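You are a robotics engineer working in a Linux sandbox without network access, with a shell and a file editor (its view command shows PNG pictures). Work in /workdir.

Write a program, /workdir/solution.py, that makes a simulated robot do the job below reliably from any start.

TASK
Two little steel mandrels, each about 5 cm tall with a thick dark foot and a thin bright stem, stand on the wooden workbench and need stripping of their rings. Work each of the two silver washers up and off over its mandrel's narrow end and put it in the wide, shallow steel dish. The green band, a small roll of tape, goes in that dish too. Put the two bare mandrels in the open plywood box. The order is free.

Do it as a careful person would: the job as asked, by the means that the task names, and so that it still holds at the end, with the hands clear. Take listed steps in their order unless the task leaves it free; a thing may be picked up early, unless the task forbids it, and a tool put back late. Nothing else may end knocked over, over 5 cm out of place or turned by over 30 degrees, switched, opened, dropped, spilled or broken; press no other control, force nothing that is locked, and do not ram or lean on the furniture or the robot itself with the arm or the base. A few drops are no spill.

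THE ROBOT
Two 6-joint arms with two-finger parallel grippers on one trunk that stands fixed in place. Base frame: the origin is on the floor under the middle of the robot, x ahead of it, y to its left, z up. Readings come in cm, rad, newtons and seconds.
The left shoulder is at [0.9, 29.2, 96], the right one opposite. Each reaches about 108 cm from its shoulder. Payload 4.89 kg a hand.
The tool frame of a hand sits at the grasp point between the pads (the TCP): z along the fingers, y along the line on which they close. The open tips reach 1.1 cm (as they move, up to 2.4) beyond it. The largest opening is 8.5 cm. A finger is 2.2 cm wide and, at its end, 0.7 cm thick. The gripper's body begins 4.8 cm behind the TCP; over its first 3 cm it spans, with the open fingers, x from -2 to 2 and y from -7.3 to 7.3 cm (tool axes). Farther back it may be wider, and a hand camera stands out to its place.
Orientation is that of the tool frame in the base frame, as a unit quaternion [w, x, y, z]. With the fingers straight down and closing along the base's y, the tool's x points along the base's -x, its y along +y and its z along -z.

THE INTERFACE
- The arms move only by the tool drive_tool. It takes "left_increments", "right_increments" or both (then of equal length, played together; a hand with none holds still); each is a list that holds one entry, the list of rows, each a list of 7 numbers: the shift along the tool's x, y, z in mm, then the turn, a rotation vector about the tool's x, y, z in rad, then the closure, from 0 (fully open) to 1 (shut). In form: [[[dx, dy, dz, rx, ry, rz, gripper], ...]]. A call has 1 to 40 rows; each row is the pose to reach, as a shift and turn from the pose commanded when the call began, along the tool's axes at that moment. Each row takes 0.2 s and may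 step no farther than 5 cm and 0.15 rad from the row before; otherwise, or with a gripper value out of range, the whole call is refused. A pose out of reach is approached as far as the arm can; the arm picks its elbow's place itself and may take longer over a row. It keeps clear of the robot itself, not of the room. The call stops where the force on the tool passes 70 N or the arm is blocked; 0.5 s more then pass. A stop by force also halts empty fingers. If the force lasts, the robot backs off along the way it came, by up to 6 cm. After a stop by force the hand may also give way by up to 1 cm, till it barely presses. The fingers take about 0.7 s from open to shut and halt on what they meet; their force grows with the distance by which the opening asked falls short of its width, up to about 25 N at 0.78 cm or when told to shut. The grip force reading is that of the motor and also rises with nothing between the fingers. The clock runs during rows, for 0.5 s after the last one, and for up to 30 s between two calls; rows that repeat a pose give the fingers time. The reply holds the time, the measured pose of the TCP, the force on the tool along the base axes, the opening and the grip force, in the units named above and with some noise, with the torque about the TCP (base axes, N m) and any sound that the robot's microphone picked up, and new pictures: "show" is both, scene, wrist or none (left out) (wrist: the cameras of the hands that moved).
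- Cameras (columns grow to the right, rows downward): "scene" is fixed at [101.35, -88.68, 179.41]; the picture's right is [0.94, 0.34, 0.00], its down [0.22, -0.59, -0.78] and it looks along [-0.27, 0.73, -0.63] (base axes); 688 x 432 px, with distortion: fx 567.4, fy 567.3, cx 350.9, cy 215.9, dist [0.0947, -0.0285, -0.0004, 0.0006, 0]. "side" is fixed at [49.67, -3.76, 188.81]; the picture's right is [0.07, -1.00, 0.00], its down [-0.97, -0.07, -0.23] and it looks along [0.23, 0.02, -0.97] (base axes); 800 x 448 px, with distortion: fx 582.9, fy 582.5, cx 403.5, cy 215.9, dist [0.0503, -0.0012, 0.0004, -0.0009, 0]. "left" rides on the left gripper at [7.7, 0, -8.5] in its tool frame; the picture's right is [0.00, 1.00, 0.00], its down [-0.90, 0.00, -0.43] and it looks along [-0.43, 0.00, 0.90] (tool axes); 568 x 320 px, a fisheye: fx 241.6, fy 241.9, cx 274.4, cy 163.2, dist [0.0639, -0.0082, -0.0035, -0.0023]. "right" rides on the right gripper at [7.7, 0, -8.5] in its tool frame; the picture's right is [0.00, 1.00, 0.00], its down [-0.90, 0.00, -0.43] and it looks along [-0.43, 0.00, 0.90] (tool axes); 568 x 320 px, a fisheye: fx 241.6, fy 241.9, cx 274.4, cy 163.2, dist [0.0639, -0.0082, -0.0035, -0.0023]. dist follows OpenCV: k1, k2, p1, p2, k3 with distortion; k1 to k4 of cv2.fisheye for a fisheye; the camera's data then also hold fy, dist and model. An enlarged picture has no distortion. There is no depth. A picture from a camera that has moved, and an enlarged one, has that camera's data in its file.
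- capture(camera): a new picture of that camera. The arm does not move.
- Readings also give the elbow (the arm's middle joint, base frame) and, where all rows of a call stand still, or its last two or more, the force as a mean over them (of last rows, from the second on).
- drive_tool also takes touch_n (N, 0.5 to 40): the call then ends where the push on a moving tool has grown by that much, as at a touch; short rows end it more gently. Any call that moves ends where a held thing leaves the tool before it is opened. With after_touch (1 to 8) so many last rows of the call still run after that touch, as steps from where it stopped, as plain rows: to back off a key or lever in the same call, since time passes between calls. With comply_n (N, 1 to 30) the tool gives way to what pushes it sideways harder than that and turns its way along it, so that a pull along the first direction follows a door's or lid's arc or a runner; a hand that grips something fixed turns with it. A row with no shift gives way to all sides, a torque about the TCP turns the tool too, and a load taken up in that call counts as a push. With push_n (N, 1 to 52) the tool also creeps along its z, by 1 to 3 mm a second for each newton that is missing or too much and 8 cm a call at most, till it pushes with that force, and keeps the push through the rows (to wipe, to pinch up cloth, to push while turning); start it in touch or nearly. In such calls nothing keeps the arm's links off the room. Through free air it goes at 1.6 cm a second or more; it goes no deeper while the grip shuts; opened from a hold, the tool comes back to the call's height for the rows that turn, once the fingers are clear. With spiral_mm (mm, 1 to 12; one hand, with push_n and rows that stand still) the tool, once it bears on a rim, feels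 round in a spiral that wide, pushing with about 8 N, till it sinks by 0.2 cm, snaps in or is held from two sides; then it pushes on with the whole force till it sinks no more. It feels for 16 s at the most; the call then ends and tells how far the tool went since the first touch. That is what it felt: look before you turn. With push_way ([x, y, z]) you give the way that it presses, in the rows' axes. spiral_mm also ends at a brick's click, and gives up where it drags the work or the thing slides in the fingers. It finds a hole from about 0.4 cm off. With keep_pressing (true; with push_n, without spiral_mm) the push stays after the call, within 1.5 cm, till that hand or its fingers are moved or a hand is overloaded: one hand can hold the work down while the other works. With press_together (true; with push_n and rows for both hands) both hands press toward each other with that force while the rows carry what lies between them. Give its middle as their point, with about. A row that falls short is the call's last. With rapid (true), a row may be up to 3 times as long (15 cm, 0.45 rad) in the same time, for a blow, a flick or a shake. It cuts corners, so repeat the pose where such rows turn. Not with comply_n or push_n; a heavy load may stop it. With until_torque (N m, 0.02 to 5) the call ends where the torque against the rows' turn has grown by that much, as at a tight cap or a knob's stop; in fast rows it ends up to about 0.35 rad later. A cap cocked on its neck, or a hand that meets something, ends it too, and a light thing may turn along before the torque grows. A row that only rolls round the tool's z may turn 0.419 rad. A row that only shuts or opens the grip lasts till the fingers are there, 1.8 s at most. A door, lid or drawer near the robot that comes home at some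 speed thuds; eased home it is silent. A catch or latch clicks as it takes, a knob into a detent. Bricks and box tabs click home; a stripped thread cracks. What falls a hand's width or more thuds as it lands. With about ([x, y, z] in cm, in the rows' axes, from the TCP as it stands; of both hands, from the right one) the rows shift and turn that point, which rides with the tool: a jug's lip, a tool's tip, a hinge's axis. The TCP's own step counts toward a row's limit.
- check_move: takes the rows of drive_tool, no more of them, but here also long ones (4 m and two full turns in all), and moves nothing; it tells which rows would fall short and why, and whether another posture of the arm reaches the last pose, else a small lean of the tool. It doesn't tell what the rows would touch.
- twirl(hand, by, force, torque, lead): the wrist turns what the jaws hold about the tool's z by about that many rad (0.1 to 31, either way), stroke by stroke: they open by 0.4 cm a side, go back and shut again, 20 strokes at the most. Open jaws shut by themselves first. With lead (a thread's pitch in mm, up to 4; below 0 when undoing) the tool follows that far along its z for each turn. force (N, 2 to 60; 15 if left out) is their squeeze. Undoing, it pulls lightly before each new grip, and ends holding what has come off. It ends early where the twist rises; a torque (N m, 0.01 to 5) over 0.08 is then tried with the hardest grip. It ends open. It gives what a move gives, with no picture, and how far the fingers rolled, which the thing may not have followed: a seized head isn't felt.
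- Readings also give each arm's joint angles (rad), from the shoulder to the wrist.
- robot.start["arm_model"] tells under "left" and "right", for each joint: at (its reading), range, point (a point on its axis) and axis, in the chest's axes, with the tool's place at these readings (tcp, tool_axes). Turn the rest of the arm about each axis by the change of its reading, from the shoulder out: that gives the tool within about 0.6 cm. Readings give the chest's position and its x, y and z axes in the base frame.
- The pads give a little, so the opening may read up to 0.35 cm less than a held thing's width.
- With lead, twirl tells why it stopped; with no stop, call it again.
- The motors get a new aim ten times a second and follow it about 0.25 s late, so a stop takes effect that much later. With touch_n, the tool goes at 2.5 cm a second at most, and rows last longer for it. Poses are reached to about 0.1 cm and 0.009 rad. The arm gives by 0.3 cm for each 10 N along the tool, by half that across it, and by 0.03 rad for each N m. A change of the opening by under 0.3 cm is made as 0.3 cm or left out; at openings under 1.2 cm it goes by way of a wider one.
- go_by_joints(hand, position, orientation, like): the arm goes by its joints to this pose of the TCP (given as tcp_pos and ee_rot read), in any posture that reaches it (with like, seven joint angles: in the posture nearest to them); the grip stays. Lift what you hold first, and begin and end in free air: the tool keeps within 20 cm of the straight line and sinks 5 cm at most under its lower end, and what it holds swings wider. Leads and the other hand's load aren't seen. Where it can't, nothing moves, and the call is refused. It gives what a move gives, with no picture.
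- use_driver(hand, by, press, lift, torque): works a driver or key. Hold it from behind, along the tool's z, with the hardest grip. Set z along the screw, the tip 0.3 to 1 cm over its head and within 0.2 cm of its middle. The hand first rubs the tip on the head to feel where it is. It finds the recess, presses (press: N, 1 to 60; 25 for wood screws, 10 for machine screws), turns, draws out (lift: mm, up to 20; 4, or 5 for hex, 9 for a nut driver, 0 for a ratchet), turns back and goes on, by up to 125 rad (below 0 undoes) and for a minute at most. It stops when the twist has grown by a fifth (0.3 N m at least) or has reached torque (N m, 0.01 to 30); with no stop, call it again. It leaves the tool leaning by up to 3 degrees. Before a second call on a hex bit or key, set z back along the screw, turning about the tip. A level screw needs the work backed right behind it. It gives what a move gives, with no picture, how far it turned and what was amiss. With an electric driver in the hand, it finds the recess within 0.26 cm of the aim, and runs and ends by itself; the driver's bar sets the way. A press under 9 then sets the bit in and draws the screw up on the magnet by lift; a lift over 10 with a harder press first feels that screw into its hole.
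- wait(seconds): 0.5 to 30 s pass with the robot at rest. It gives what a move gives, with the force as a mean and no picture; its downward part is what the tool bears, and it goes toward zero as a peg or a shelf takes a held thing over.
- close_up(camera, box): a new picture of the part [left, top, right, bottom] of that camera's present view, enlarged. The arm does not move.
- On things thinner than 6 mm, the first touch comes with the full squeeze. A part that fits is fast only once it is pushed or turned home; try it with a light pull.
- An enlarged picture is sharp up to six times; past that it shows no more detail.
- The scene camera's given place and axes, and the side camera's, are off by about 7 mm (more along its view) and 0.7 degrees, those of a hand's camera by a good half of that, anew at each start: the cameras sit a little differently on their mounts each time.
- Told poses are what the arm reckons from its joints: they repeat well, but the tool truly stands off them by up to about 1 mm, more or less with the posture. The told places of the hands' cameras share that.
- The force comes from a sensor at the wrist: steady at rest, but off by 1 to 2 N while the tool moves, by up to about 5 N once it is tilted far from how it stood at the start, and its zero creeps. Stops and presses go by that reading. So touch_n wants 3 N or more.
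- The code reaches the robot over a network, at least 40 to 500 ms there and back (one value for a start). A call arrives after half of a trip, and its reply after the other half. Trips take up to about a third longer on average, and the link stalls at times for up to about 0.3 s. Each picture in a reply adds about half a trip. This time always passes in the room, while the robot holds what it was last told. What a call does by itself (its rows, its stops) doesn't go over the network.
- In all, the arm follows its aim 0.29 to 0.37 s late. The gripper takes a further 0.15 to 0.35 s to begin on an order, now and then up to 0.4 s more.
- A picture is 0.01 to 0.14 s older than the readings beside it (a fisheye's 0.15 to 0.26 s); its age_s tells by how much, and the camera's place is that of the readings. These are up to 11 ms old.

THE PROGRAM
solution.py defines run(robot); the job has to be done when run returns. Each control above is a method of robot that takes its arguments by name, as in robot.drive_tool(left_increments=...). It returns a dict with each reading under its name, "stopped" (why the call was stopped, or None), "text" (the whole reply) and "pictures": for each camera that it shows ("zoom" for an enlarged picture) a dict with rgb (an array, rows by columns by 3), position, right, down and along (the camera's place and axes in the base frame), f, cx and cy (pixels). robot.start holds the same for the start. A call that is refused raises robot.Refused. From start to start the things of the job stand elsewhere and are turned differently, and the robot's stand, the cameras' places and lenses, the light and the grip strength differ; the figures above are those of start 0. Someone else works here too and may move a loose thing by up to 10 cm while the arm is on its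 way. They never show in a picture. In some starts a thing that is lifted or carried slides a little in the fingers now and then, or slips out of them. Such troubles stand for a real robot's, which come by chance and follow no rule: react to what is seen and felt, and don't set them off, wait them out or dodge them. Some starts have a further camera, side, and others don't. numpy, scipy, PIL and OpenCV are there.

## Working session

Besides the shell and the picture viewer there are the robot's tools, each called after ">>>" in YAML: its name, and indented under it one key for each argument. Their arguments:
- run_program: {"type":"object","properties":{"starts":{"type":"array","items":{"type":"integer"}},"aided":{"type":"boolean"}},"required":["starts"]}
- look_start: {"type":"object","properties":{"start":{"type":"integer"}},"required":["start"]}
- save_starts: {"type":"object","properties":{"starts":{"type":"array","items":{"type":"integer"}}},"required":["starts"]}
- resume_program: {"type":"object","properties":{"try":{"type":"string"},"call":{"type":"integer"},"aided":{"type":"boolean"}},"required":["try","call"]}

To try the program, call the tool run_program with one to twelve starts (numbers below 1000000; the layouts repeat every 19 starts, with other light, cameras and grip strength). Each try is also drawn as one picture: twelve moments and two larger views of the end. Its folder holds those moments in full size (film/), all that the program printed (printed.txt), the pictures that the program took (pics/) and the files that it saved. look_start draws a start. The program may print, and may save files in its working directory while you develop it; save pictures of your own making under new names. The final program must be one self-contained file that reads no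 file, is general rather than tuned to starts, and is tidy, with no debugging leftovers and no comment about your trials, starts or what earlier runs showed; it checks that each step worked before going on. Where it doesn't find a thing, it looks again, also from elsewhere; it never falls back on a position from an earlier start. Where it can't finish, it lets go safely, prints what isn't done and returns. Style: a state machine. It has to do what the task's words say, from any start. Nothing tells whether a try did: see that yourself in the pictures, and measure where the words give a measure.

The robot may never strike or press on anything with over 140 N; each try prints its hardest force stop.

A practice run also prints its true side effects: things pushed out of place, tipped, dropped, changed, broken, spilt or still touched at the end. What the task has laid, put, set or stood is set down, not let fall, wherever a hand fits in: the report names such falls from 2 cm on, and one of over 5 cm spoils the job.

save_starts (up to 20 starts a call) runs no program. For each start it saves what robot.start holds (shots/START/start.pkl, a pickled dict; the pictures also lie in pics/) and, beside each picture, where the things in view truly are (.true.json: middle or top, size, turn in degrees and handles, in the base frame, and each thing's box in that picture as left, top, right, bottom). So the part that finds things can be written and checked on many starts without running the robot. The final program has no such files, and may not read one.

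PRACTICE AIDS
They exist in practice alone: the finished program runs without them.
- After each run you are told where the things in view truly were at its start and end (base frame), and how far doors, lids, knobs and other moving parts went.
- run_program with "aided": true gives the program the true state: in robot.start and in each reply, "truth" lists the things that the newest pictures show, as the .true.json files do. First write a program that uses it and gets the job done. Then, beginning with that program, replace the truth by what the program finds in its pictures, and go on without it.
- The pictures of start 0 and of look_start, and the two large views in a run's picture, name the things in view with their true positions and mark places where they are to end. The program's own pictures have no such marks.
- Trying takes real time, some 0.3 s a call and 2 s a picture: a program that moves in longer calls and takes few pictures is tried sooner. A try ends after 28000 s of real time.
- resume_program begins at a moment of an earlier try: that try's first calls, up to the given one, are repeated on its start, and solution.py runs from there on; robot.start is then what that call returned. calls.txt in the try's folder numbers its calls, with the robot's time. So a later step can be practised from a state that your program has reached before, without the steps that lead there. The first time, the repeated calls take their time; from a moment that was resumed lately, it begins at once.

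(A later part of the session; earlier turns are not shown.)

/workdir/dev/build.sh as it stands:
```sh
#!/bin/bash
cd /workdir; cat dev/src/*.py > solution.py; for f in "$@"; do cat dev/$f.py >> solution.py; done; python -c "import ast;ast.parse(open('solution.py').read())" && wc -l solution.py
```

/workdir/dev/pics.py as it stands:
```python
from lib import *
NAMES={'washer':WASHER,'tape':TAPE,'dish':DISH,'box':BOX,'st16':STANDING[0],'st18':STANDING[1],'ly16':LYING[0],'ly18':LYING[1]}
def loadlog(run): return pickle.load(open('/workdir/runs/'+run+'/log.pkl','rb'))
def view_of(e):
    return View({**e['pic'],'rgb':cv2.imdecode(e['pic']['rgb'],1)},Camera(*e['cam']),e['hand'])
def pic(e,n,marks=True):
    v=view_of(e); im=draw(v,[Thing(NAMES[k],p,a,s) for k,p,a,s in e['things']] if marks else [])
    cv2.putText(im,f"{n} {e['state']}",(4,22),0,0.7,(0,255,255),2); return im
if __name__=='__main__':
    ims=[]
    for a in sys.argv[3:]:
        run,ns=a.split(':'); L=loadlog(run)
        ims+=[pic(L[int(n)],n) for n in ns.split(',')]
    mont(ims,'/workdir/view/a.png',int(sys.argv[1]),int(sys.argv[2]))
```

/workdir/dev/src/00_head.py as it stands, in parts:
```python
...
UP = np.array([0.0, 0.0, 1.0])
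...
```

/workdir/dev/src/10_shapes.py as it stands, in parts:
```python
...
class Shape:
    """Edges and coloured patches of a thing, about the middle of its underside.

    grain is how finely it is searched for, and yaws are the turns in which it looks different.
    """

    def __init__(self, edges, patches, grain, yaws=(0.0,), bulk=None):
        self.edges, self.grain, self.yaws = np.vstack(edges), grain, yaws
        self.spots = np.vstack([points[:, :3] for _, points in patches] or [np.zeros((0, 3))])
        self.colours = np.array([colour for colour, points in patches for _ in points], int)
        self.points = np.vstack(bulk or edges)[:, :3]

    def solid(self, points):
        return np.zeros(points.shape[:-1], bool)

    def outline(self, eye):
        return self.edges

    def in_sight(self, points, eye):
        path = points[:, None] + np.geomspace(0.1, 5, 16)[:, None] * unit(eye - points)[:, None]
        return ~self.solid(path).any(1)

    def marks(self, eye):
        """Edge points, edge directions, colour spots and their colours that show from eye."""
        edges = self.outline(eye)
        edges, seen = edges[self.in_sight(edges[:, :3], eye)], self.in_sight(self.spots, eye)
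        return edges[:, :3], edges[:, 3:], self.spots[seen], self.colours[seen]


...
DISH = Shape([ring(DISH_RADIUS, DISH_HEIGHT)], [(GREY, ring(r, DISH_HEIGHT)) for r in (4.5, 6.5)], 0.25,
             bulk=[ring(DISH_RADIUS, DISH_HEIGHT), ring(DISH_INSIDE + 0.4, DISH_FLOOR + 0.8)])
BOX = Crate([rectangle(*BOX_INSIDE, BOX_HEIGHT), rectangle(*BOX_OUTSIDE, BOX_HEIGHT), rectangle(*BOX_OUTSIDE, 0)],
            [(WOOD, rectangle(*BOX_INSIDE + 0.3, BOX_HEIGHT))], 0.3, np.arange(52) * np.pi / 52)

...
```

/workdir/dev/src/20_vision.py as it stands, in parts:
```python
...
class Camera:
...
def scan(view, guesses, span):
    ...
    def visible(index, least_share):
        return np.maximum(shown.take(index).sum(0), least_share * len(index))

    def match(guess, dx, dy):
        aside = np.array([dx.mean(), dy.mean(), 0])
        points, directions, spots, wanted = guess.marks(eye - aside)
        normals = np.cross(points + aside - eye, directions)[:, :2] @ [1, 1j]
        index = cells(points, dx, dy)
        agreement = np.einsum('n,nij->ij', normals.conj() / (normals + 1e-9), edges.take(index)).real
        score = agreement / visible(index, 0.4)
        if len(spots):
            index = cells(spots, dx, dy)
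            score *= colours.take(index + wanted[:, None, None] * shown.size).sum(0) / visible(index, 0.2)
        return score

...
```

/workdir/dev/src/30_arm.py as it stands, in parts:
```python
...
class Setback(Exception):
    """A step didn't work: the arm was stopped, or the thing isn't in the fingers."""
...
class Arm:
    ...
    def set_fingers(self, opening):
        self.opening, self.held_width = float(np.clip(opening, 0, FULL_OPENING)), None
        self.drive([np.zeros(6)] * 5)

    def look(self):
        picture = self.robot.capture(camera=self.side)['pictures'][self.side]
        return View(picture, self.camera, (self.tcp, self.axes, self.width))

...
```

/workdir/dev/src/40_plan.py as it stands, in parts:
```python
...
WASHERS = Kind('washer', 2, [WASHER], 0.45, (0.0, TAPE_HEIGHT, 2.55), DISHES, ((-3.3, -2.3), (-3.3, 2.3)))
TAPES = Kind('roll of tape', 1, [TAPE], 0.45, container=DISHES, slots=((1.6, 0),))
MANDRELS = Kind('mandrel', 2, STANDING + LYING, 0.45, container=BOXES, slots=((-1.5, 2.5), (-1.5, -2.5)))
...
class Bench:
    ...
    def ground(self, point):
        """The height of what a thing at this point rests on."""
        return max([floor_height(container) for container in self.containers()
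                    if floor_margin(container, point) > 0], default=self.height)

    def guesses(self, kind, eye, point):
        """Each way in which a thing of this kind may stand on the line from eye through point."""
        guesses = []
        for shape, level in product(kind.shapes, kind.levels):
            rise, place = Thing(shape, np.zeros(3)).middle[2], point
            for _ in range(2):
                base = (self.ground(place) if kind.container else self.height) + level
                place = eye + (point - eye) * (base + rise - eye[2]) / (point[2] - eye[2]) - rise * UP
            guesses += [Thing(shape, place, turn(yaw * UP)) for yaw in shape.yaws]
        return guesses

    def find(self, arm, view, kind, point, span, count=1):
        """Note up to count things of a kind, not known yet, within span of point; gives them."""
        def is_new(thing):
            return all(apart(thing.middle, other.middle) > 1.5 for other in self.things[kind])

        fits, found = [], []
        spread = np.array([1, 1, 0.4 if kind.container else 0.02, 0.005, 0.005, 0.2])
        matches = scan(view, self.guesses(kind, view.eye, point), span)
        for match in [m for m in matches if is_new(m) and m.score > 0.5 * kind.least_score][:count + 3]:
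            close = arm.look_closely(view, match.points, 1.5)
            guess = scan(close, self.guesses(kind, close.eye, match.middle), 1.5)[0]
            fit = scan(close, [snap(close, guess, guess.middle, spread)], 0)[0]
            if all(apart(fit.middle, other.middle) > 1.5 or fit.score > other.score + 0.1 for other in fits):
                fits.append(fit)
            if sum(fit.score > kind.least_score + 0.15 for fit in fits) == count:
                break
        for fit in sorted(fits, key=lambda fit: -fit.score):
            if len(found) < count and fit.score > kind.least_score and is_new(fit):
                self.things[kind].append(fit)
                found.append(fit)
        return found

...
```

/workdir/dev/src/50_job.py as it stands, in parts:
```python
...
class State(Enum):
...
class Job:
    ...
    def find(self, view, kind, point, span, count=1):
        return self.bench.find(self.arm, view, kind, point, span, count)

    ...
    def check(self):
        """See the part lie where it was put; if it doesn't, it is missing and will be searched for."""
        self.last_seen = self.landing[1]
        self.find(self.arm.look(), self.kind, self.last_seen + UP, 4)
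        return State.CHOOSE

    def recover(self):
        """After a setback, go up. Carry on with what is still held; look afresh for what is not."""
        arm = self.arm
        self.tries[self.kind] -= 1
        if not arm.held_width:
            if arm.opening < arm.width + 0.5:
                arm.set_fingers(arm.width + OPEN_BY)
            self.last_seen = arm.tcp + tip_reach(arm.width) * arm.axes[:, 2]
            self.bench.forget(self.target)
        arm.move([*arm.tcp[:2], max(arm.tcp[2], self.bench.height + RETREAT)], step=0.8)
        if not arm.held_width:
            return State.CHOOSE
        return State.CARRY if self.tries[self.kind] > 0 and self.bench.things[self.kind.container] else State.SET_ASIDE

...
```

```bash
cd /workdir && grep -v '^  cpu' runs/008_start11/dbg.txt | cut -c1-160 | sed -n '28,150p'
```

```text
  hold right [76.95 -3.07 92.9 ] [0.34 0.  ] 2.4
GRASP washer
    drive right 3  [76.97 -3.01 98.98] [ 0.35 -0.01] w 3.80/3.81 [0.4, -0.1, 0.3]  t 43.2
    drive right 13 {'touch_n': 5} [76.89 -3.06 93.69] [0.34 0.  ] w 3.80/3.81 [0.1, 0.0, 0.4]  t 46.6
    drive right 8 {'touch_n': 4} [76.99 -3.07 92.91] [0.35 0.  ] w 3.80/3.81 [0.1, 0.2, 0.5]  t 49.0
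    drive right 5  [76.99 -3.07 92.91] [0.35 0.  ] w 1.40/2.36 [-0.1, 0.2, 0.5]  t 51.2
LIFT washer
    drive right 10 {'touch_n': 12} [76.99 -3.09 95.87] [0.35 0.  ] w 1.40/2.36 [0.5, 0.2, -0.5]  t 54.0
CARRY washer
    drive right 4  [76.99 -3.06 96.94] [0.35 0.  ] w 1.40/2.36 [0.4, 0.1, -0.2]  t 56.0
    drive right 9  [ 87.09 -10.4   96.86] [0.82 0.17] w 1.40/2.36 [-0.4, 0.6, -0.3]  t 58.6
      pic 18 guess 0.92 ('dish', [89.95, -7.25, 88.13], 0.01, 0.92) TRUE st [-0.05 -0.15  1.16] tilt 0
   find steel dish pic 17 [89.96 -7.11 91.19] 14 1 -> 1 cpu 0.2
    drive right 3  [ 87.15 -10.34  96.06] [0.83 0.18] w 1.40/2.36 [-0.2, 0.0, 0.2]  t 60.9
  landing 0.49 [ 87.34 -10.16  89.42] [ 87.14 -10.38  91.98] [0.83 0.17]
LOWER washer
    drive right 7 {'touch_n': 5} [ 87.17 -10.42  93.57] [0.82 0.17] w 1.40/1.40 [-0.6, 0.1, 0.3]  t 64.1
lower: the thing slipped out of the fingers
RECOVER washer
    drive right 5  [ 87.17 -10.42  93.57] [0.82 0.17] w 2.80/2.79 [-0.5, -0.1, 0.4]  t 66.3
    drive right 12  [ 87.14 -10.41 101.02] [0.82 0.17] w 2.80/2.79 [-0.3, -0.1, -0.5]  t 69.5
CHOOSE washer
APPROACH washer
    drive right 8  [ 77.   -19.1   98.98] [0.14 0.  ] w 3.80/3.81 [0.5, 0.2, -0.3]  t 73.4
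      pic 20 guess 0.80 ('washer', [76.94, -19.03, 90.44], 0.08, 0.81) TRUE wa [-0.06 -0.03  0.2 ] tilt 0
   find washer pic 19 [ 76.97 -19.13  90.42] 3 1 -> 1 cpu 0.1
  hold right [ 76.94 -19.03  92.45] [0.14 0.  ] 2.4
GRASP washer
    drive right 3  [ 76.95 -19.03  98.98] [ 0.14 -0.01] w 3.80/3.81 [0.0, 0.2, 0.0]  t 76.8
    drive right 14 {'touch_n': 5} [ 76.94 -19.02  93.25] [0.14 0.01] w 3.80/3.81 [0.2, -0.1, 0.1]  t 80.4
    drive right 8 {'touch_n': 4} [ 76.89 -19.02  92.44] [ 0.13 -0.  ] w 3.80/3.81 [0.3, 0.2, 0.5]  t 82.8
    drive right 5  [ 76.89 -19.02  92.43] [ 0.13 -0.  ] w 1.40/2.36 [0.2, 0.3, 0.4]  t 85.2
LIFT washer
    drive right 10 {'touch_n': 12} [ 76.93 -19.07  95.44] [ 0.13 -0.  ] w 1.40/2.36 [0.4, 0.0, -0.3]  t 88.0
CARRY washer
    drive right 4  [ 76.92 -19.07  96.89] [ 0.13 -0.  ] w 1.40/2.36 [-0.1, 0.1, 0.0]  t 90.1
    drive right 9  [ 87.07 -10.32  96.91] [0.83 0.17] w 1.40/2.36 [-0.6, -0.4, 0.1]  t 92.7
      pic 22 guess 0.89 ('dish', [89.98, -7.27, 88.14], 0.02, 0.9) TRUE st [-0.02 -0.17  1.16] tilt 0
   find steel dish pic 21 [89.96 -7.11 91.19] 14 1 -> 1 cpu 0.1
    drive right 3  [ 87.18 -10.62  96.01] [0.82 0.17] w 1.40/2.36 [-0.6, 0.1, 0.1]  t 95.1
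  landing 0.5 [ 87.33 -10.4   89.42] [ 87.13 -10.62  91.98] [0.82 0.17]
LOWER washer
    drive right 7 {'touch_n': 5} [ 87.08 -10.63  93.56] [0.82 0.17] w 1.40/2.36 [-0.6, -0.1, 0.4]  t 97.3
    drive right 20 {'touch_n': 4} [ 87.11 -10.65  91.97] [0.82 0.17] w 1.40/2.36 [-1.0, 0.2, 0.5]  t 101.6
RELEASE washer
    drive right 5  [ 87.11 -10.65  91.97] [0.82 0.17] w 3.80/3.84 [-1.0, 0.3, -0.1]  t 103.8
    drive right 11  [ 87.08 -10.66  99.13] [0.82 0.17] w 3.80/3.84 [-0.8, 0.1, -0.4]  t 106.8
CHECK washer
      pic 24 guess 0.68 ('washer', [86.3, -11.43, 92.33], 0.03, 0.43) FALSE
      pic 25 guess 0.32 ('washer', [86.32, -11.65, 90.53], -0.0, 0.33) FALSE
   find washer pic 23 [ 87.33 -10.4   90.42] 4 1 -> 0 cpu 0.2
CHOOSE washer
SEARCH washer
    drive right 7  [ 85.63 -10.82 109.01] [0.22 0.17] w 3.80/3.84 [-0.6, 0.1, -0.3]  t 109.8
      pic 27 guess 0.65 ('washer', [86.71, -10.48, 91.0], 0.11, 0.62) TRUE wa [-0.69 -0.18  1.46] tilt 0
      pic 28 guess 0.25 ('washer', [83.88, -8.48, 91.41], 0.0, 0.26) FALSE
      pic 29 guess 0.30 ('washer', [98.97, -6.27, 90.55], 0.19, 0.26) FALSE
      pic 30 guess 0.24 ('washer', [76.61, -2.07, 88.29], -0.0, 0.23) FALSE
      pic 31 guess 0.25 ('washer', [100.98, -4.61, 88.12], -0.0, 0.1) FALSE
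   find washer pic 26 [ 87.33 -10.4   90.07] 15 2 -> 1 cpu 0.7
    drive right 7  [ 74.99  -9.98 117.51] [ 0.27 -0.  ] w 3.80/3.84 [-0.2, 0.0, 0.2]  t 113.8
      pic 33 guess 0.22 ('washer', [77.4, -2.23, 88.02], -0.07, 0.21) FALSE
      pic 34 guess 0.18 ('washer', [62.01, -23.65, 90.65], 0.0, 0.16) FALSE
   find washer pic 32 [ 75.   -10.    90.07] 28 1 -> 0 cpu 0.7
    drive right 5  [ 79.29  -9.41 120.71] [0.26 0.35] w 3.80/3.84 [-1.5, 0.2, -0.3]  t 116.9
      pic 36 guess 0.24 ('washer', [77.24, -2.31, 88.01], 0.13, 0.23) FALSE
      pic 37 guess 0.10 ('washer', [111.34, -4.72, 88.07], -0.0, 0.1) FALSE
      pic 38 guess 0.17 ('washer', [108.92, -3.15, 89.93], 0.01, 0.13) FALSE
      pic 39 guess 0.13 ('washer', [111.2, -2.55, 88.16], 0.06, 0.09) FALSE
   find washer pic 35 [92.   -6.   90.07] 28 1 -> 0 cpu 0.8
    drive right 16  [ 51.87 -39.94 118.19] [-0. -0.] w 3.80/3.84 [0.1, 0.5, 0.0]  t 122.6
    drive left 13  [ 77.92  22.02 117.5 ] [-0.1 -0. ] w 3.80/3.75 [-0.9, 0.2, -0.7]  t 126.0
      pic 41 guess 0.08 ('washer', [61.36, 49.62, 90.48], -0.01, 0.08) FALSE
      pic 42 guess 0.16 ('washer', [77.31, -4.75, 88.02], 0.06, 0.17) FALSE
      pic 43 guess 0.15 ('washer', [61.67, 43.59, 88.22], -0.0, 0.13) FALSE
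      pic 44 guess 0.14 ('washer', [62.1, 42.27, 90.64], -0.0, 0.14) FALSE
   find washer pic 40 [78.   22.   90.07] 28 1 -> 0 cpu 0.8
    drive left 6  [ 86.83  24.77 120.85] [-0.05  0.35] w 3.80/3.75 [-1.2, -0.3, -1.1]  t 129.7
      pic 46 guess 0.15 ('washer', [109.93, -6.17, 88.21], -0.01, 0.16) FALSE
      pic 47 guess 0.22 ('washer', [76.82, -5.0, 88.04], 0.0, 0.23) FALSE
   find washer pic 45 [100.    24.    90.07] 28 1 -> 0 cpu 0.7
    drive left 15  [ 52.08  40.05 118.03] [-0.    0.01] w 3.80/3.75 [-0.3, 0.0, -0.5]  t 134.8
    drive right 11  [ 75.03 -29.95 117.53] [-0. -0.] w 3.80/3.84 [-0.3, -0.1, -0.3]  t 137.8
      pic 49 guess 0.65 ('washer', [85.54, -11.81, 92.79], 0.0, 0.7) FALSE
   find washer pic 48 [ 75.   -30.    90.07] 28 1 -> 1 cpu 0.7
CHOOSE washer
APPROACH washer
    drive right 12  [ 85.62 -11.79  99.06] [0.21 0.  ] w 3.80/3.84 [-0.2, 0.2, -0.1]  t 143.9
      pic 51 guess 0.20 ('washer', [84.96, -8.93, 89.45], 0.0, 0.2) FALSE
      pic 52 guess 0.28 ('washer', [86.58, -12.79, 92.74], -0.01, 0.29) FALSE
   find washer pic 50 [ 85.54 -11.81  93.05] 3 1 -> 0 cpu 0.2
  hold right [ 85.54 -11.81  94.81] [0.21 0.  ] 2.4
SEARCH washer
    drive right 6  [ 83.73 -12.12 109.01] [0.21 0.17] w 3.80/3.84 [-0.5, 0.4, -0.2]  t 146.8
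      pic 54 guess 0.19 ('washer', [85.04, -9.74, 89.51], -0.02, 0.16) FALSE
      pic 55 guess 0.24 ('washer', [95.47, -7.48, 91.18], -0.0, 0.24) FALSE
   find washer pic 53 [ 85.54 -11.81  90.07] 15 1 -> 0 cpu 0.4
    drive right 7  [ 74.94 -10.14 117.51] [0.26 0.01] w 3.80/3.84 [0.4, 0.3, -0.1]  t 149.9
      pic 57 guess 0.21 ('washer', [77.44, -2.24, 88.18], 0.03, 0.22) FALSE
      pic 58 guess 0.16 ('washer', [62.07, -22.33, 90.32], -0.0, 0.15) FALSE
   find washer pic 56 [ 75.   -10.    90.07] 28 1 -> 0 cpu 0.6
    drive right 5  [ 79.34  -9.31 120.75] [0.27 0.34] w 3.80/3.84 [-1.2, 0.5, -0.4]  t 152.9
      pic 60 guess 0.08 ('washer', [109.6, -6.79, 89.94], -0.01, 0.05) FALSE
      pic 61 guess 0.24 ('washer', [77.19, -2.29, 88.03], -0.05, 0.23) FALSE
      pic 62 guess 0.29 ('washer', [94.81, -7.2, 92.58], -0.0, 0.33) FALSE
      pic 63 guess 0.15 ('washer', [109.74, -2.92, 89.14], 0.0, 0.09) FALSE
   find washer pic 59 [92.   -6.   90.07] 28 1 -> 0 cpu 0.9
    drive right 16  [ 51.92 -39.89 117.88] [-0.    0.01] w 3.80/3.84 [-0.4, 0.3, -0.2]  t 158.7
    drive left 13  [ 78.06  22.09 117.29] [-0.09 -0.  ] w 3.80/3.75 [-0.7, 0.0, -0.6]  t 162.1
      pic 65 guess 0.08 ('washer', [61.28, 48.55, 90.06], 0.0, 0.07) FALSE
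      pic 66 guess 0.15 ('washer', [77.11, -4.09, 89.09], -0.01, 0.1) FALSE
      pic 67 guess 0.29 ('washer', [94.93, -4.78, 92.0], 0.0, 0.31) FALSE
      pic 68 guess 0.16 ('washer', [77.25, -4.81, 88.06], 0.0, 0.16) FALSE
   find washer pic 64 [78.   22.   90.07] 28 1 -> 0 cpu 0.9
    drive left 6  [ 86.84  24.7  120.77] [-0.06  0.35] w 3.80/3.75 [-0.9, -0.2, -0.7]  t 165.9
      pic 70 guess 0.19 ('washer', [76.85, -5.04, 88.0], -0.07, 0.21) FALSE
      pic 71 guess 0.13 ('washer', [107.7, -4.13, 90.89], -0.0, 0.1) FALSE
   find washer pic 69 [100.    24.    90.07] 28 1 -> 0 cpu 0.7
    drive left 15  [ 52.    39.8  118.02] [ 0.01 -0.  ] w 3.80/3.75 [0.3, 0.2, -0.8]  t 171.0
    drive right 11  [ 74.95 -30.   117.48] [-0.   -0.01] w 3.80/3.84 [-0.1, 0.0, 0.2]  t 174.0
      pic 73 guess 0.64 ('washer', [85.82, -11.52, 92.29], -0.0, 0.66) FALSE
   find washer pic 72 [ 75.   -30.    90.07] 28 1 -> 0 cpu 0.6
CHOOSE washer
```

```bash
cd /workdir && grep -v '^  cpu' runs/008_start11/dbg.txt | cut -c1-160 | awk '/^APPROACH mandrel/{f=1} f' | head -120
```

```text
APPROACH mandrel
    drive right 21  [ 52.   -39.96 118.11] [-0. -0.] w 7.64/7.69 [-0.1, -0.4, 0.1]  t 281.1
    drive left 20  [76.89 -3.06 98.97] [-0.41 -0.  ] w 2.28/2.29 [-0.8, 0.7, -0.7]  t 285.9
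      pic 120 guess 0.69 ('st18', [76.74, -2.98, 88.17], 0.02, 0.7) TRUE 18 [-0.16  0.12  0.22] tilt 0
   find mandrel pic 119 [76.95 -3.07 90.62] 3 1 -> 1 cpu 0.6
  hold left [76.76 -3.   93.67] [-0.41  0.  ] 0.88
GRASP mandrel
    drive left 3  [76.81 -2.97 98.99] [-0.42  0.  ] w 2.28/2.29 [-0.7, 0.7, -1.2]  t 290.1
    drive left 12 {'touch_n': 5} [76.76 -3.01 94.5 ] [-0.41 -0.  ] w 2.28/2.29 [-0.6, 0.5, -0.6]  t 293.3
    drive left 8 {'touch_n': 4} [76.72 -2.99 93.67] [-0.42 -0.  ] w 2.28/2.29 [-0.4, 0.2, -0.6]  t 295.8
    drive left 5  [76.72 -2.99 93.67] [-0.42 -0.  ] w 0.00/0.87 [-0.5, 0.5, -0.7]  t 298.2
LIFT mandrel
    drive left 10 {'touch_n': 12} [76.73 -2.99 96.7 ] [-0.42 -0.  ] w 0.00/0.87 [-0.4, -0.3, -1.4]  t 301.0
CARRY mandrel
    drive left 9  [ 76.72  -2.99 101.62] [-0.42 -0.  ] w 0.00/0.00 [-0.5, 0.1, -1.5]  t 305.0
  landing 0.18 [91.76 -6.71 89.42] [91.49 -6.78 92.33] [0.25 0.35]
carry: the thing slipped out of the fingers
RECOVER mandrel
    drive left 5  [ 76.72  -2.99 101.62] [-0.42 -0.  ] w 1.40/1.40 [-0.6, 0.5, -1.4]  t 307.2
    drive left 3  [ 76.72  -2.99 101.62] [-0.42 -0.  ] w 1.40/1.40 [-0.4, 0.3, -1.5]  t 308.8
CHOOSE mandrel
APPROACH mandrel
    drive left 8  [ 76.69 -18.88  99.19] [-0.58  0.35] w 2.28/2.29 [-0.3, 0.0, -1.7]  t 312.0
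      pic 122 guess 0.82 ('st16', [77.06, -19.05, 87.88], 0.04, 0.79) TRUE 16 [ 0.06 -0.05 -0.04] tilt 0
   find mandrel pic 121 [ 76.94 -19.03  90.62] 3 1 -> 1 cpu 0.8
  hold left [ 76.73 -18.83  93.31] [-0.57  0.35] 0.88
GRASP mandrel
    drive left 3  [ 76.77 -18.8   99.28] [-0.57  0.36] w 2.28/2.29 [-0.1, 0.0, -1.1]  t 315.6
    drive left 13 {'touch_n': 5} [ 76.73 -18.89  94.11] [-0.57  0.34] w 2.28/2.29 [-0.3, 0.0, -0.8]  t 319.0
    drive left 8 {'touch_n': 4} [ 76.7  -18.78  93.31] [-0.57  0.36] w 2.28/2.29 [-0.1, -0.2, -1.1]  t 321.4
    drive left 5  [ 76.7  -18.78  93.32] [-0.57  0.36] w 0.00/0.87 [-0.4, -0.3, -0.8]  t 323.8
LIFT mandrel
    drive left 10 {'touch_n': 12} [ 76.68 -18.79  96.32] [-0.57  0.36] w 0.00/0.87 [-0.5, -0.5, -1.9]  t 326.6
CARRY mandrel
    drive left 9  [ 76.69 -18.78 101.55] [-0.57  0.35] w 0.00/0.87 [-0.1, -0.1, -1.7]  t 329.6
    drive left 23  [ 83.69  21.99 101.49] [-0.7   0.34] w 0.00/0.87 [-0.7, -0.9, -1.4]  t 335.0
      pic 123 guess 0.84 ('box', [84.18, 20.69, 88.01], 0.6, 0.83) TRUE pl [-0.22  0.09  0.06] tilt 0
   find plywood box pic 123 [84.97 19.06 91.55] 14 1 -> 1 cpu 2.9
    drive left 8  [ 80.8   21.09 112.94] [-0.11  0.18] w 0.00/0.87 [-0.1, 0.3, -1.6]  t 340.5
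      pic 125 guess 0.90 ('box', [84.08, 20.63, 88.06], 0.6, 0.89) TRUE pl [-0.32  0.03  0.11] tilt 0
   find plywood box pic 124 [84.18 20.69 91.16] 14 1 -> 1 cpu 1.3
    drive left 9  [ 82.3   23.54 101.11] [-0.68  0.35] w 0.00/0.87 [-0.1, -0.4, -0.8]  t 345.2
    drive left 3  [ 82.37  23.59 100.89] [-0.68  0.35] w 0.00/0.87 [-0.1, -0.5, -0.9]  t 346.9
  landing 0.12 [82.67 23.34 88.51] [82.38 23.57 93.81] [-0.68  0.35]
LOWER mandrel
    drive left 13 {'touch_n': 5} [82.43 23.58 95.45] [-0.68  0.35] w 0.00/0.87 [-0.2, -0.5, -0.9]  t 350.3
    drive left 21 {'touch_n': 4} [82.41 23.6  93.85] [-0.68  0.35] w 0.00/0.87 [0.3, -0.4, -0.7]  t 354.6
RELEASE mandrel
    drive left 5  [82.41 23.6  93.85] [-0.68  0.35] w 2.28/2.23 [0.1, -0.1, -1.0]  t 356.9
    drive left 12  [ 82.38  23.57 101.08] [-0.68  0.35] w 2.28/2.23 [0.1, -0.4, -1.8]  t 360.1
CHECK mandrel
      pic 127 guess 0.77 ('st16', [82.71, 23.31, 88.45], 0.01, 0.76) TRUE 16 [0.01 0.01 0.02] tilt 0
   find mandrel pic 126 [82.67 23.34 89.51] 4 1 -> 1 cpu 0.7
CHOOSE mandrel
SEARCH mandrel
    drive left 8  [ 84.74  23.19 107.57] [-0.08  0.  ] w 2.28/2.23 [-0.5, 0.2, -1.2]  t 363.6
      pic 129 guess 0.49 ('ly16', [67.1, 11.66, 87.83], 2.85, 0.46) FALSE
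      pic 130 guess 0.30 ('ly16', [70.64, 21.46, 87.79], 2.11, 0.3) FALSE
      pic 131 guess 0.46 ('ly16', [67.1, 11.7, 87.92], 2.85, 0.37) FALSE
   find mandrel pic 128 [82.67 23.34 90.07] 15 1 -> 1 cpu 4.0
CHOOSE mandrel
APPROACH mandrel
    drive left 10  [67.83 11.42 99.13] [-0.29 -0.01] w 3.00/3.04 [0.1, 0.4, -0.5]  t 378.8
   find mandrel pic 132 [67.1  11.66 88.63] 3 1 -> 0 cpu 0.3
  hold left [67.87 11.42 90.43] [-0.29  0.  ] 1.6
SEARCH mandrel
    drive left 5  [ 69.02  11.11 107.53] [-0.27  0.  ] w 3.00/3.04 [-0.6, 0.2, -1.3]  t 381.0
      pic 134 guess 0.71 ('st18', [76.98, -3.3, 87.8], 0.01, 0.62) TRUE 18 [ 0.08 -0.2  -0.15] tilt 0
   find mandrel pic 133 [67.1  11.66 90.07] 15 1 -> 1 cpu 3.1
CHOOSE mandrel
APPROACH mandrel
    drive left 9  [76.99 -3.16 98.98] [-0.41  0.  ] w 2.28/2.23 [-0.1, 0.4, -0.7]  t 388.4
      pic 136 guess 0.65 ('st18', [76.79, -3.04, 88.09], -0.06, 0.68) TRUE 18 [-0.11  0.06  0.14] tilt 0
   find mandrel pic 135 [76.98 -3.3  90.35] 3 1 -> 1 cpu 0.4
  hold left [76.81 -3.06 93.59] [-0.41  0.  ] 0.88
GRASP mandrel
    drive left 3  [76.78 -3.11 99.03] [-0.41 -0.  ] w 2.28/2.23 [-0.2, 0.7, -0.7]  t 391.9
    drive left 12 {'touch_n': 5} [76.85 -3.06 94.4 ] [-0.42  0.  ] w 2.28/2.23 [-1.0, 0.0, -0.8]  t 395.1
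    drive left 8 {'touch_n': 4} [76.83 -3.05 93.58] [-0.41  0.  ] w 2.28/2.23 [-0.3, 0.3, -0.8]  t 397.5
    drive left 5  [76.83 -3.04 93.59] [-0.41  0.  ] w 0.00/0.87 [-0.1, 0.3, -0.7]  t 399.9
LIFT mandrel
    drive left 10 {'touch_n': 12} [76.81 -3.03 96.59] [-0.41  0.01] w 0.00/0.87 [-0.3, -0.1, -1.9]  t 402.7
CARRY mandrel
    drive left 8  [ 76.8   -3.05 100.98] [-0.41  0.01] w 0.00/0.87 [-1.0, 0.0, -1.5]  t 405.4
    drive left 14  [ 82.07  18.36 101.01] [-0.14 -0.  ] w 0.00/0.87 [-0.5, -0.4, -1.6]  t 409.0
      pic 137 guess 0.88 ('box', [84.13, 20.56, 88.04], 0.6, 0.84) TRUE pl [-0.27 -0.04  0.09] tilt 0
   find plywood box pic 137 [83.88 20.69 91.16] 14 1 -> 1 cpu 1.8
    drive left 3  [ 82.72  18.35 100.98] [-0.14  0.  ] w 0.00/0.87 [-0.8, 0.4, -1.3]  t 412.6
  landing 0.0 [82.72 18.37 88.51] [82.74 18.37 93.86] [-0.14  0.  ]
LOWER mandrel
    drive left 14 {'touch_n': 5} [82.76 18.36 95.49] [-0.14 -0.  ] w 0.00/0.87 [-0.4, 0.3, -0.8]  t 416.2
    drive left 21 {'touch_n': 4} [82.77 18.4  94.36] [-0.14  0.  ] w 0.00/0.87 [-0.6, -0.1, -0.3]  t 420.0
RELEASE mandrel
    drive left 5  [82.77 18.39 94.36] [-0.14  0.  ] w 2.28/2.23 [-0.7, -0.3, -0.2]  t 422.2
    drive left 11  [ 82.75  18.37 101.11] [-0.14 -0.  ] w 2.28/2.23 [-0.5, 0.1, -1.6]  t 425.2
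CHECK mandrel
      pic 139 guess 0.71 ('st18', [82.73, 18.42, 88.52], -0.05, 0.7) TRUE 18 [-0.17  0.12  0.07] tilt 0
   find mandrel pic 138 [82.72 18.37 89.51] 4 1 -> 1 cpu 0.6
CHOOSE mandrel
INSPECT mandrel
    drive left 5  [ 86.9   20.56 105.6 ] [-0.11  0.  ] w 2.28/2.23 [-0.7, 0.0, -1.4]  t 428.2
      pic 140 guess 0.88 ('box', [84.12, 20.57, 88.11], 0.6, 0.84) TRUE pl [-0.28 -0.03  0.16] tilt 0
   find plywood box pic 140 [84.48 20.69 91.16] 14 1 -> 1 cpu 1.4
      pic 141 guess 0.83 ('st16', [82.42, 23.39, 88.71], -0.14, 0.84) TRUE 16 [-0.28  0.09  0.28] tilt 0
      pic 142 guess 0.63 ('st18', [82.68, 18.38, 88.74], 0.06, 0.62) TRUE 18 [-0.22  0.08  0.29] tilt 0
   find mandrel pic 140 [84.18 20.69 91.16] 9 2 -> 2 cpu 2.0
    drive left 11  [ 84.86  -4.96 108.79] [-0.4   0.35] w 2.28/2.23 [-0.2, 0.3, -1.1]  t 435.2
      pic 144 guess 0.77 ('dish', [89.77, -6.99, 88.07], 0.08, 0.79) TRUE st [-0.23  0.11  1.09] tilt 0
   find steel dish pic 143 [90.21 -7.11 91.19] 14 1 -> 1 cpu 0.2
      pic 145 guess 0.60 ('washer', [87.34, -10.26, 89.35], -0.02, 0.61) TRUE wa [-0.06  0.04 -0.19] tilt 0
      pic 146 guess 0.20 ('washer', [92.03, -2.42, 89.31], 0.11, 0.21) FALSE
   find washer pic 143 [89.71 -7.11 91.19] 9 2 -> 1 cpu 0.3
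      pic 147 guess 0.92 ('tape', [91.71, -6.56, 89.19], 0.04, 0.93) TRUE in [-0.09  0.14 -0.17] tilt 0
   find roll of tape pic 143 [89.71 -7.11 91.19] 9 1 -> 1 cpu 0.3
CHOOSE mandrel
FINISH mandrel
    drive left 21  [ 51.8   39.94 118.01] [ 0. -0.] w 2.28/2.23 [-0.3, -0.3, -0.9]  t 442.0
Not done: 1 washer not seen in the steel dish.
```

```bash
cd /workdir && grep -v '^  cpu' runs/008_start11/dbg.txt | cut -c1-160 | sed -n 7,22p; cd dev; python pics.py 3 520 008_start11:6,8,129,128,24,49
```

```text
  bench 88.06531861226539 [(array([-0.04, -0.27, -0.15]), array([5.06, 0.5 , 0.  ], dtype=float32)), (array([-0.06, -0.09, -0.66]), array([5.15, 0.38, 0.03], dt
CHOOSE 
SEARCH washer
    drive right 6  [ 74.95  -9.98 117.55] [0.27 0.  ] w 3.80/3.81 [-0.1, 0.0, 0.4]  t 27.8
      pic 7 guess 0.94 ('dish', [89.96, -7.11, 88.07], 0.04, 0.95) TRUE st [-0.04 -0.01  1.09] tilt 0
   find steel dish pic 6 [ 75.   -10.    90.07] 28 1 -> 1 cpu 0.4
      pic 8 guess 0.46 ('box', [53.66, -10.99, 88.07], -0.0, 0.38) FALSE
      pic 9 guess 0.69 ('box', [84.97, 19.06, 88.4], 0.57, 0.66) FALSE
      pic 10 guess 0.48 ('box', [55.39, -12.74, 88.06], 1.57, 0.37) FALSE
      pic 11 guess 0.70 ('box', [85.13, 19.41, 88.1], 0.59, 0.62) TRUE pl [ 0.73 -1.19  0.15] tilt 0
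   find plywood box pic 6 [ 75.   -10.    90.07] 28 1 -> 1 cpu 3.7
      pic 12 guess 0.79 ('washer', [76.91, -3.05, 90.8], 0.0, 0.75) TRUE wa [-0.09 -0.05  0.16] tilt 0
      pic 13 guess 0.78 ('washer', [76.97, -19.13, 90.16], -0.0, 0.79) TRUE wa [-0.03 -0.13 -0.08] tilt 0
   find washer pic 6 [ 75.   -10.    90.07] 28 2 -> 2 cpu 0.7
      pic 14 guess 0.80 ('tape', [76.11, -3.47, 87.92], -0.0, 0.77) TRUE in [-0.09  0.03 -0.04] tilt 0
   find roll of tape pic 6 [ 75.   -10.    90.07] 28 1 -> 1 cpu 0.7
```

View /workdir/view/a.png

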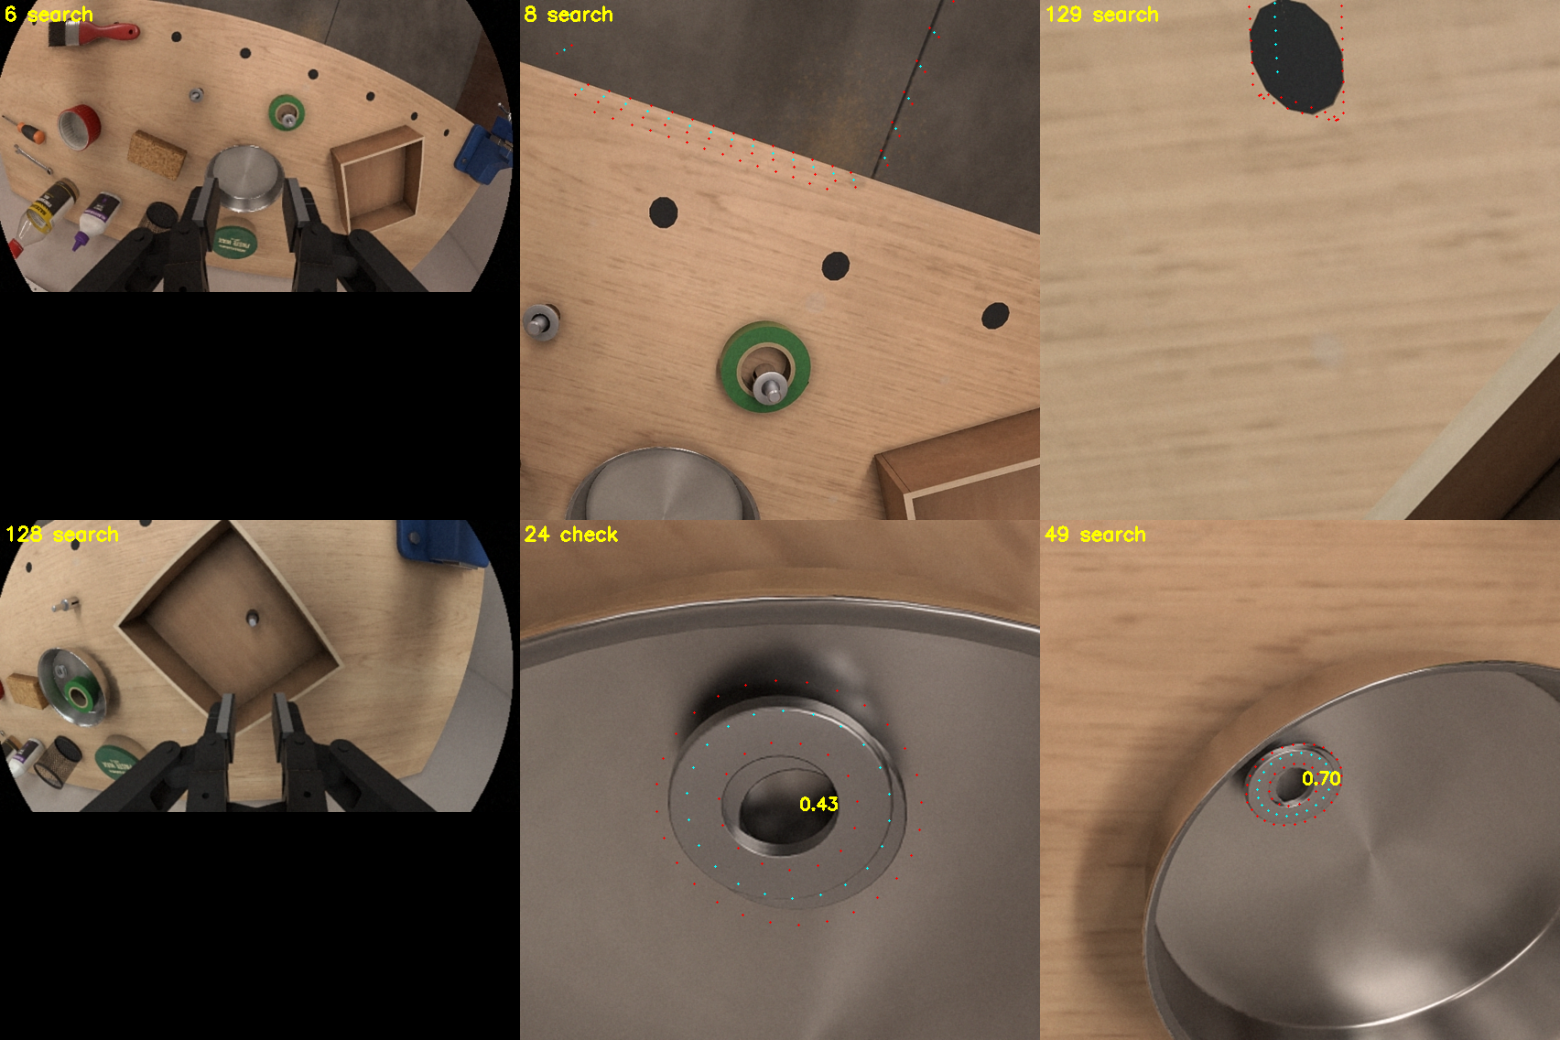

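```bash
cd /workdir/dev && python - <<'E'
def sub(f,a,b):
    s=open('src/'+f).read(); assert s.count(a)==1,(f,a,s.count(a)); open('src/'+f,'w').write(s.replace(a,b))
sub('10_shapes.py','''    grain is how finely it is searched for, and yaws are the turns in which it looks different.
    """

    def __init__(self, edges, patches, grain, yaws=(0.0,), bulk=None):
        self.edges, self.grain, self.yaws = np.vstack(edges), grain, yaws
''','''    grain is how finely it is searched for, and yaws are the turns in which it looks different.
    least_shown is the share of it that a picture has to show for a full score.
    """

    def __init__(self, edges, patches, grain, yaws=(0.0,), bulk=None, least_shown=0.85):
        self.edges, self.grain, self.yaws, self.least_shown = np.vstack(edges), grain, yaws, least_shown
''')
sub('10_shapes.py','DISH_FLOOR + 0.8)])','DISH_FLOOR + 0.8)], least_shown=0.4)')
sub('10_shapes.py','np.arange(52) * np.pi / 52)','np.arange(52) * np.pi / 52, least_shown=0.4)')
sub('20_vision.py','visible(index, 0.4)','visible(index, guess.shape.least_shown)')
sub('20_vision.py','visible(index, 0.2)','visible(index, guess.shape.least_shown ** 2)')
sub('40_plan.py','self.guesses(kind, close.eye, match.middle), 1.5)[0]','self.guesses(kind, close.eye, match.middle), 15 * match.shape.grain)[0]')
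sub('40_plan.py','''                base = (self.ground(place) if kind.container else self.height) + level
''','''                ground = self.ground(place) if kind.container else self.height
                base = ground + (level if ground == self.height else 0)
''')
sub('50_job.py','''        self.find(self.arm.look(), self.kind, self.last_seen + UP, 4)
        return State.CHOOSE
''','''        if not self.find(self.arm.look(), self.kind, self.last_seen + UP, 4):
            return State.SEARCH
        self.last_seen = None
        return State.CHOOSE
''')
sub('50_job.py','''        if not arm.held_width:
            return State.CHOOSE
''','''        if not arm.held_width:
            return State.SEARCH
''')
sub('50_job.py',"if it doesn't, it is missing and will be searched for","if it doesn't, search for it")
E
cat > sc_drop.py <<'E'


def _scenario(job):
    rng = np.random.default_rng(int(job.arms[0].tcp[0] * 100 + job.arms[1].tcp[1] * 1000) % 100000)
    carry_to, left = job.carry_to, {WASHERS: 1, TAPES: 1, MANDRELS: 2}
    def carry2(landing):
        if left[job.kind] and rng.random() < 0.7:
            left[job.kind] -= 1; f = rng.uniform(0, 1); arm = job.arm
            _, spot, tcp, att = landing
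            here = arm.tcp; mid = here + f * (tcp - here)
            a = np.array(arm.attitude); a2 = a + f * (np.array(att) - a)
            if job.kind is MANDRELS: a2[1] += rng.choice([-0.15, 0.2, 0.3])
            carry_to((0, spot, mid, tuple(a2)))
            arm.set_fingers(arm.width + 1.4); _EV.append('DROP %s %.2f' % (job.kind.name, f))
            raise Setback('dropped')
        carry_to(landing)
    job.carry_to = carry2
E
cd /workdir && dev/build.sh debug_tail sc_drop
```

```text
1198 solution.py
```

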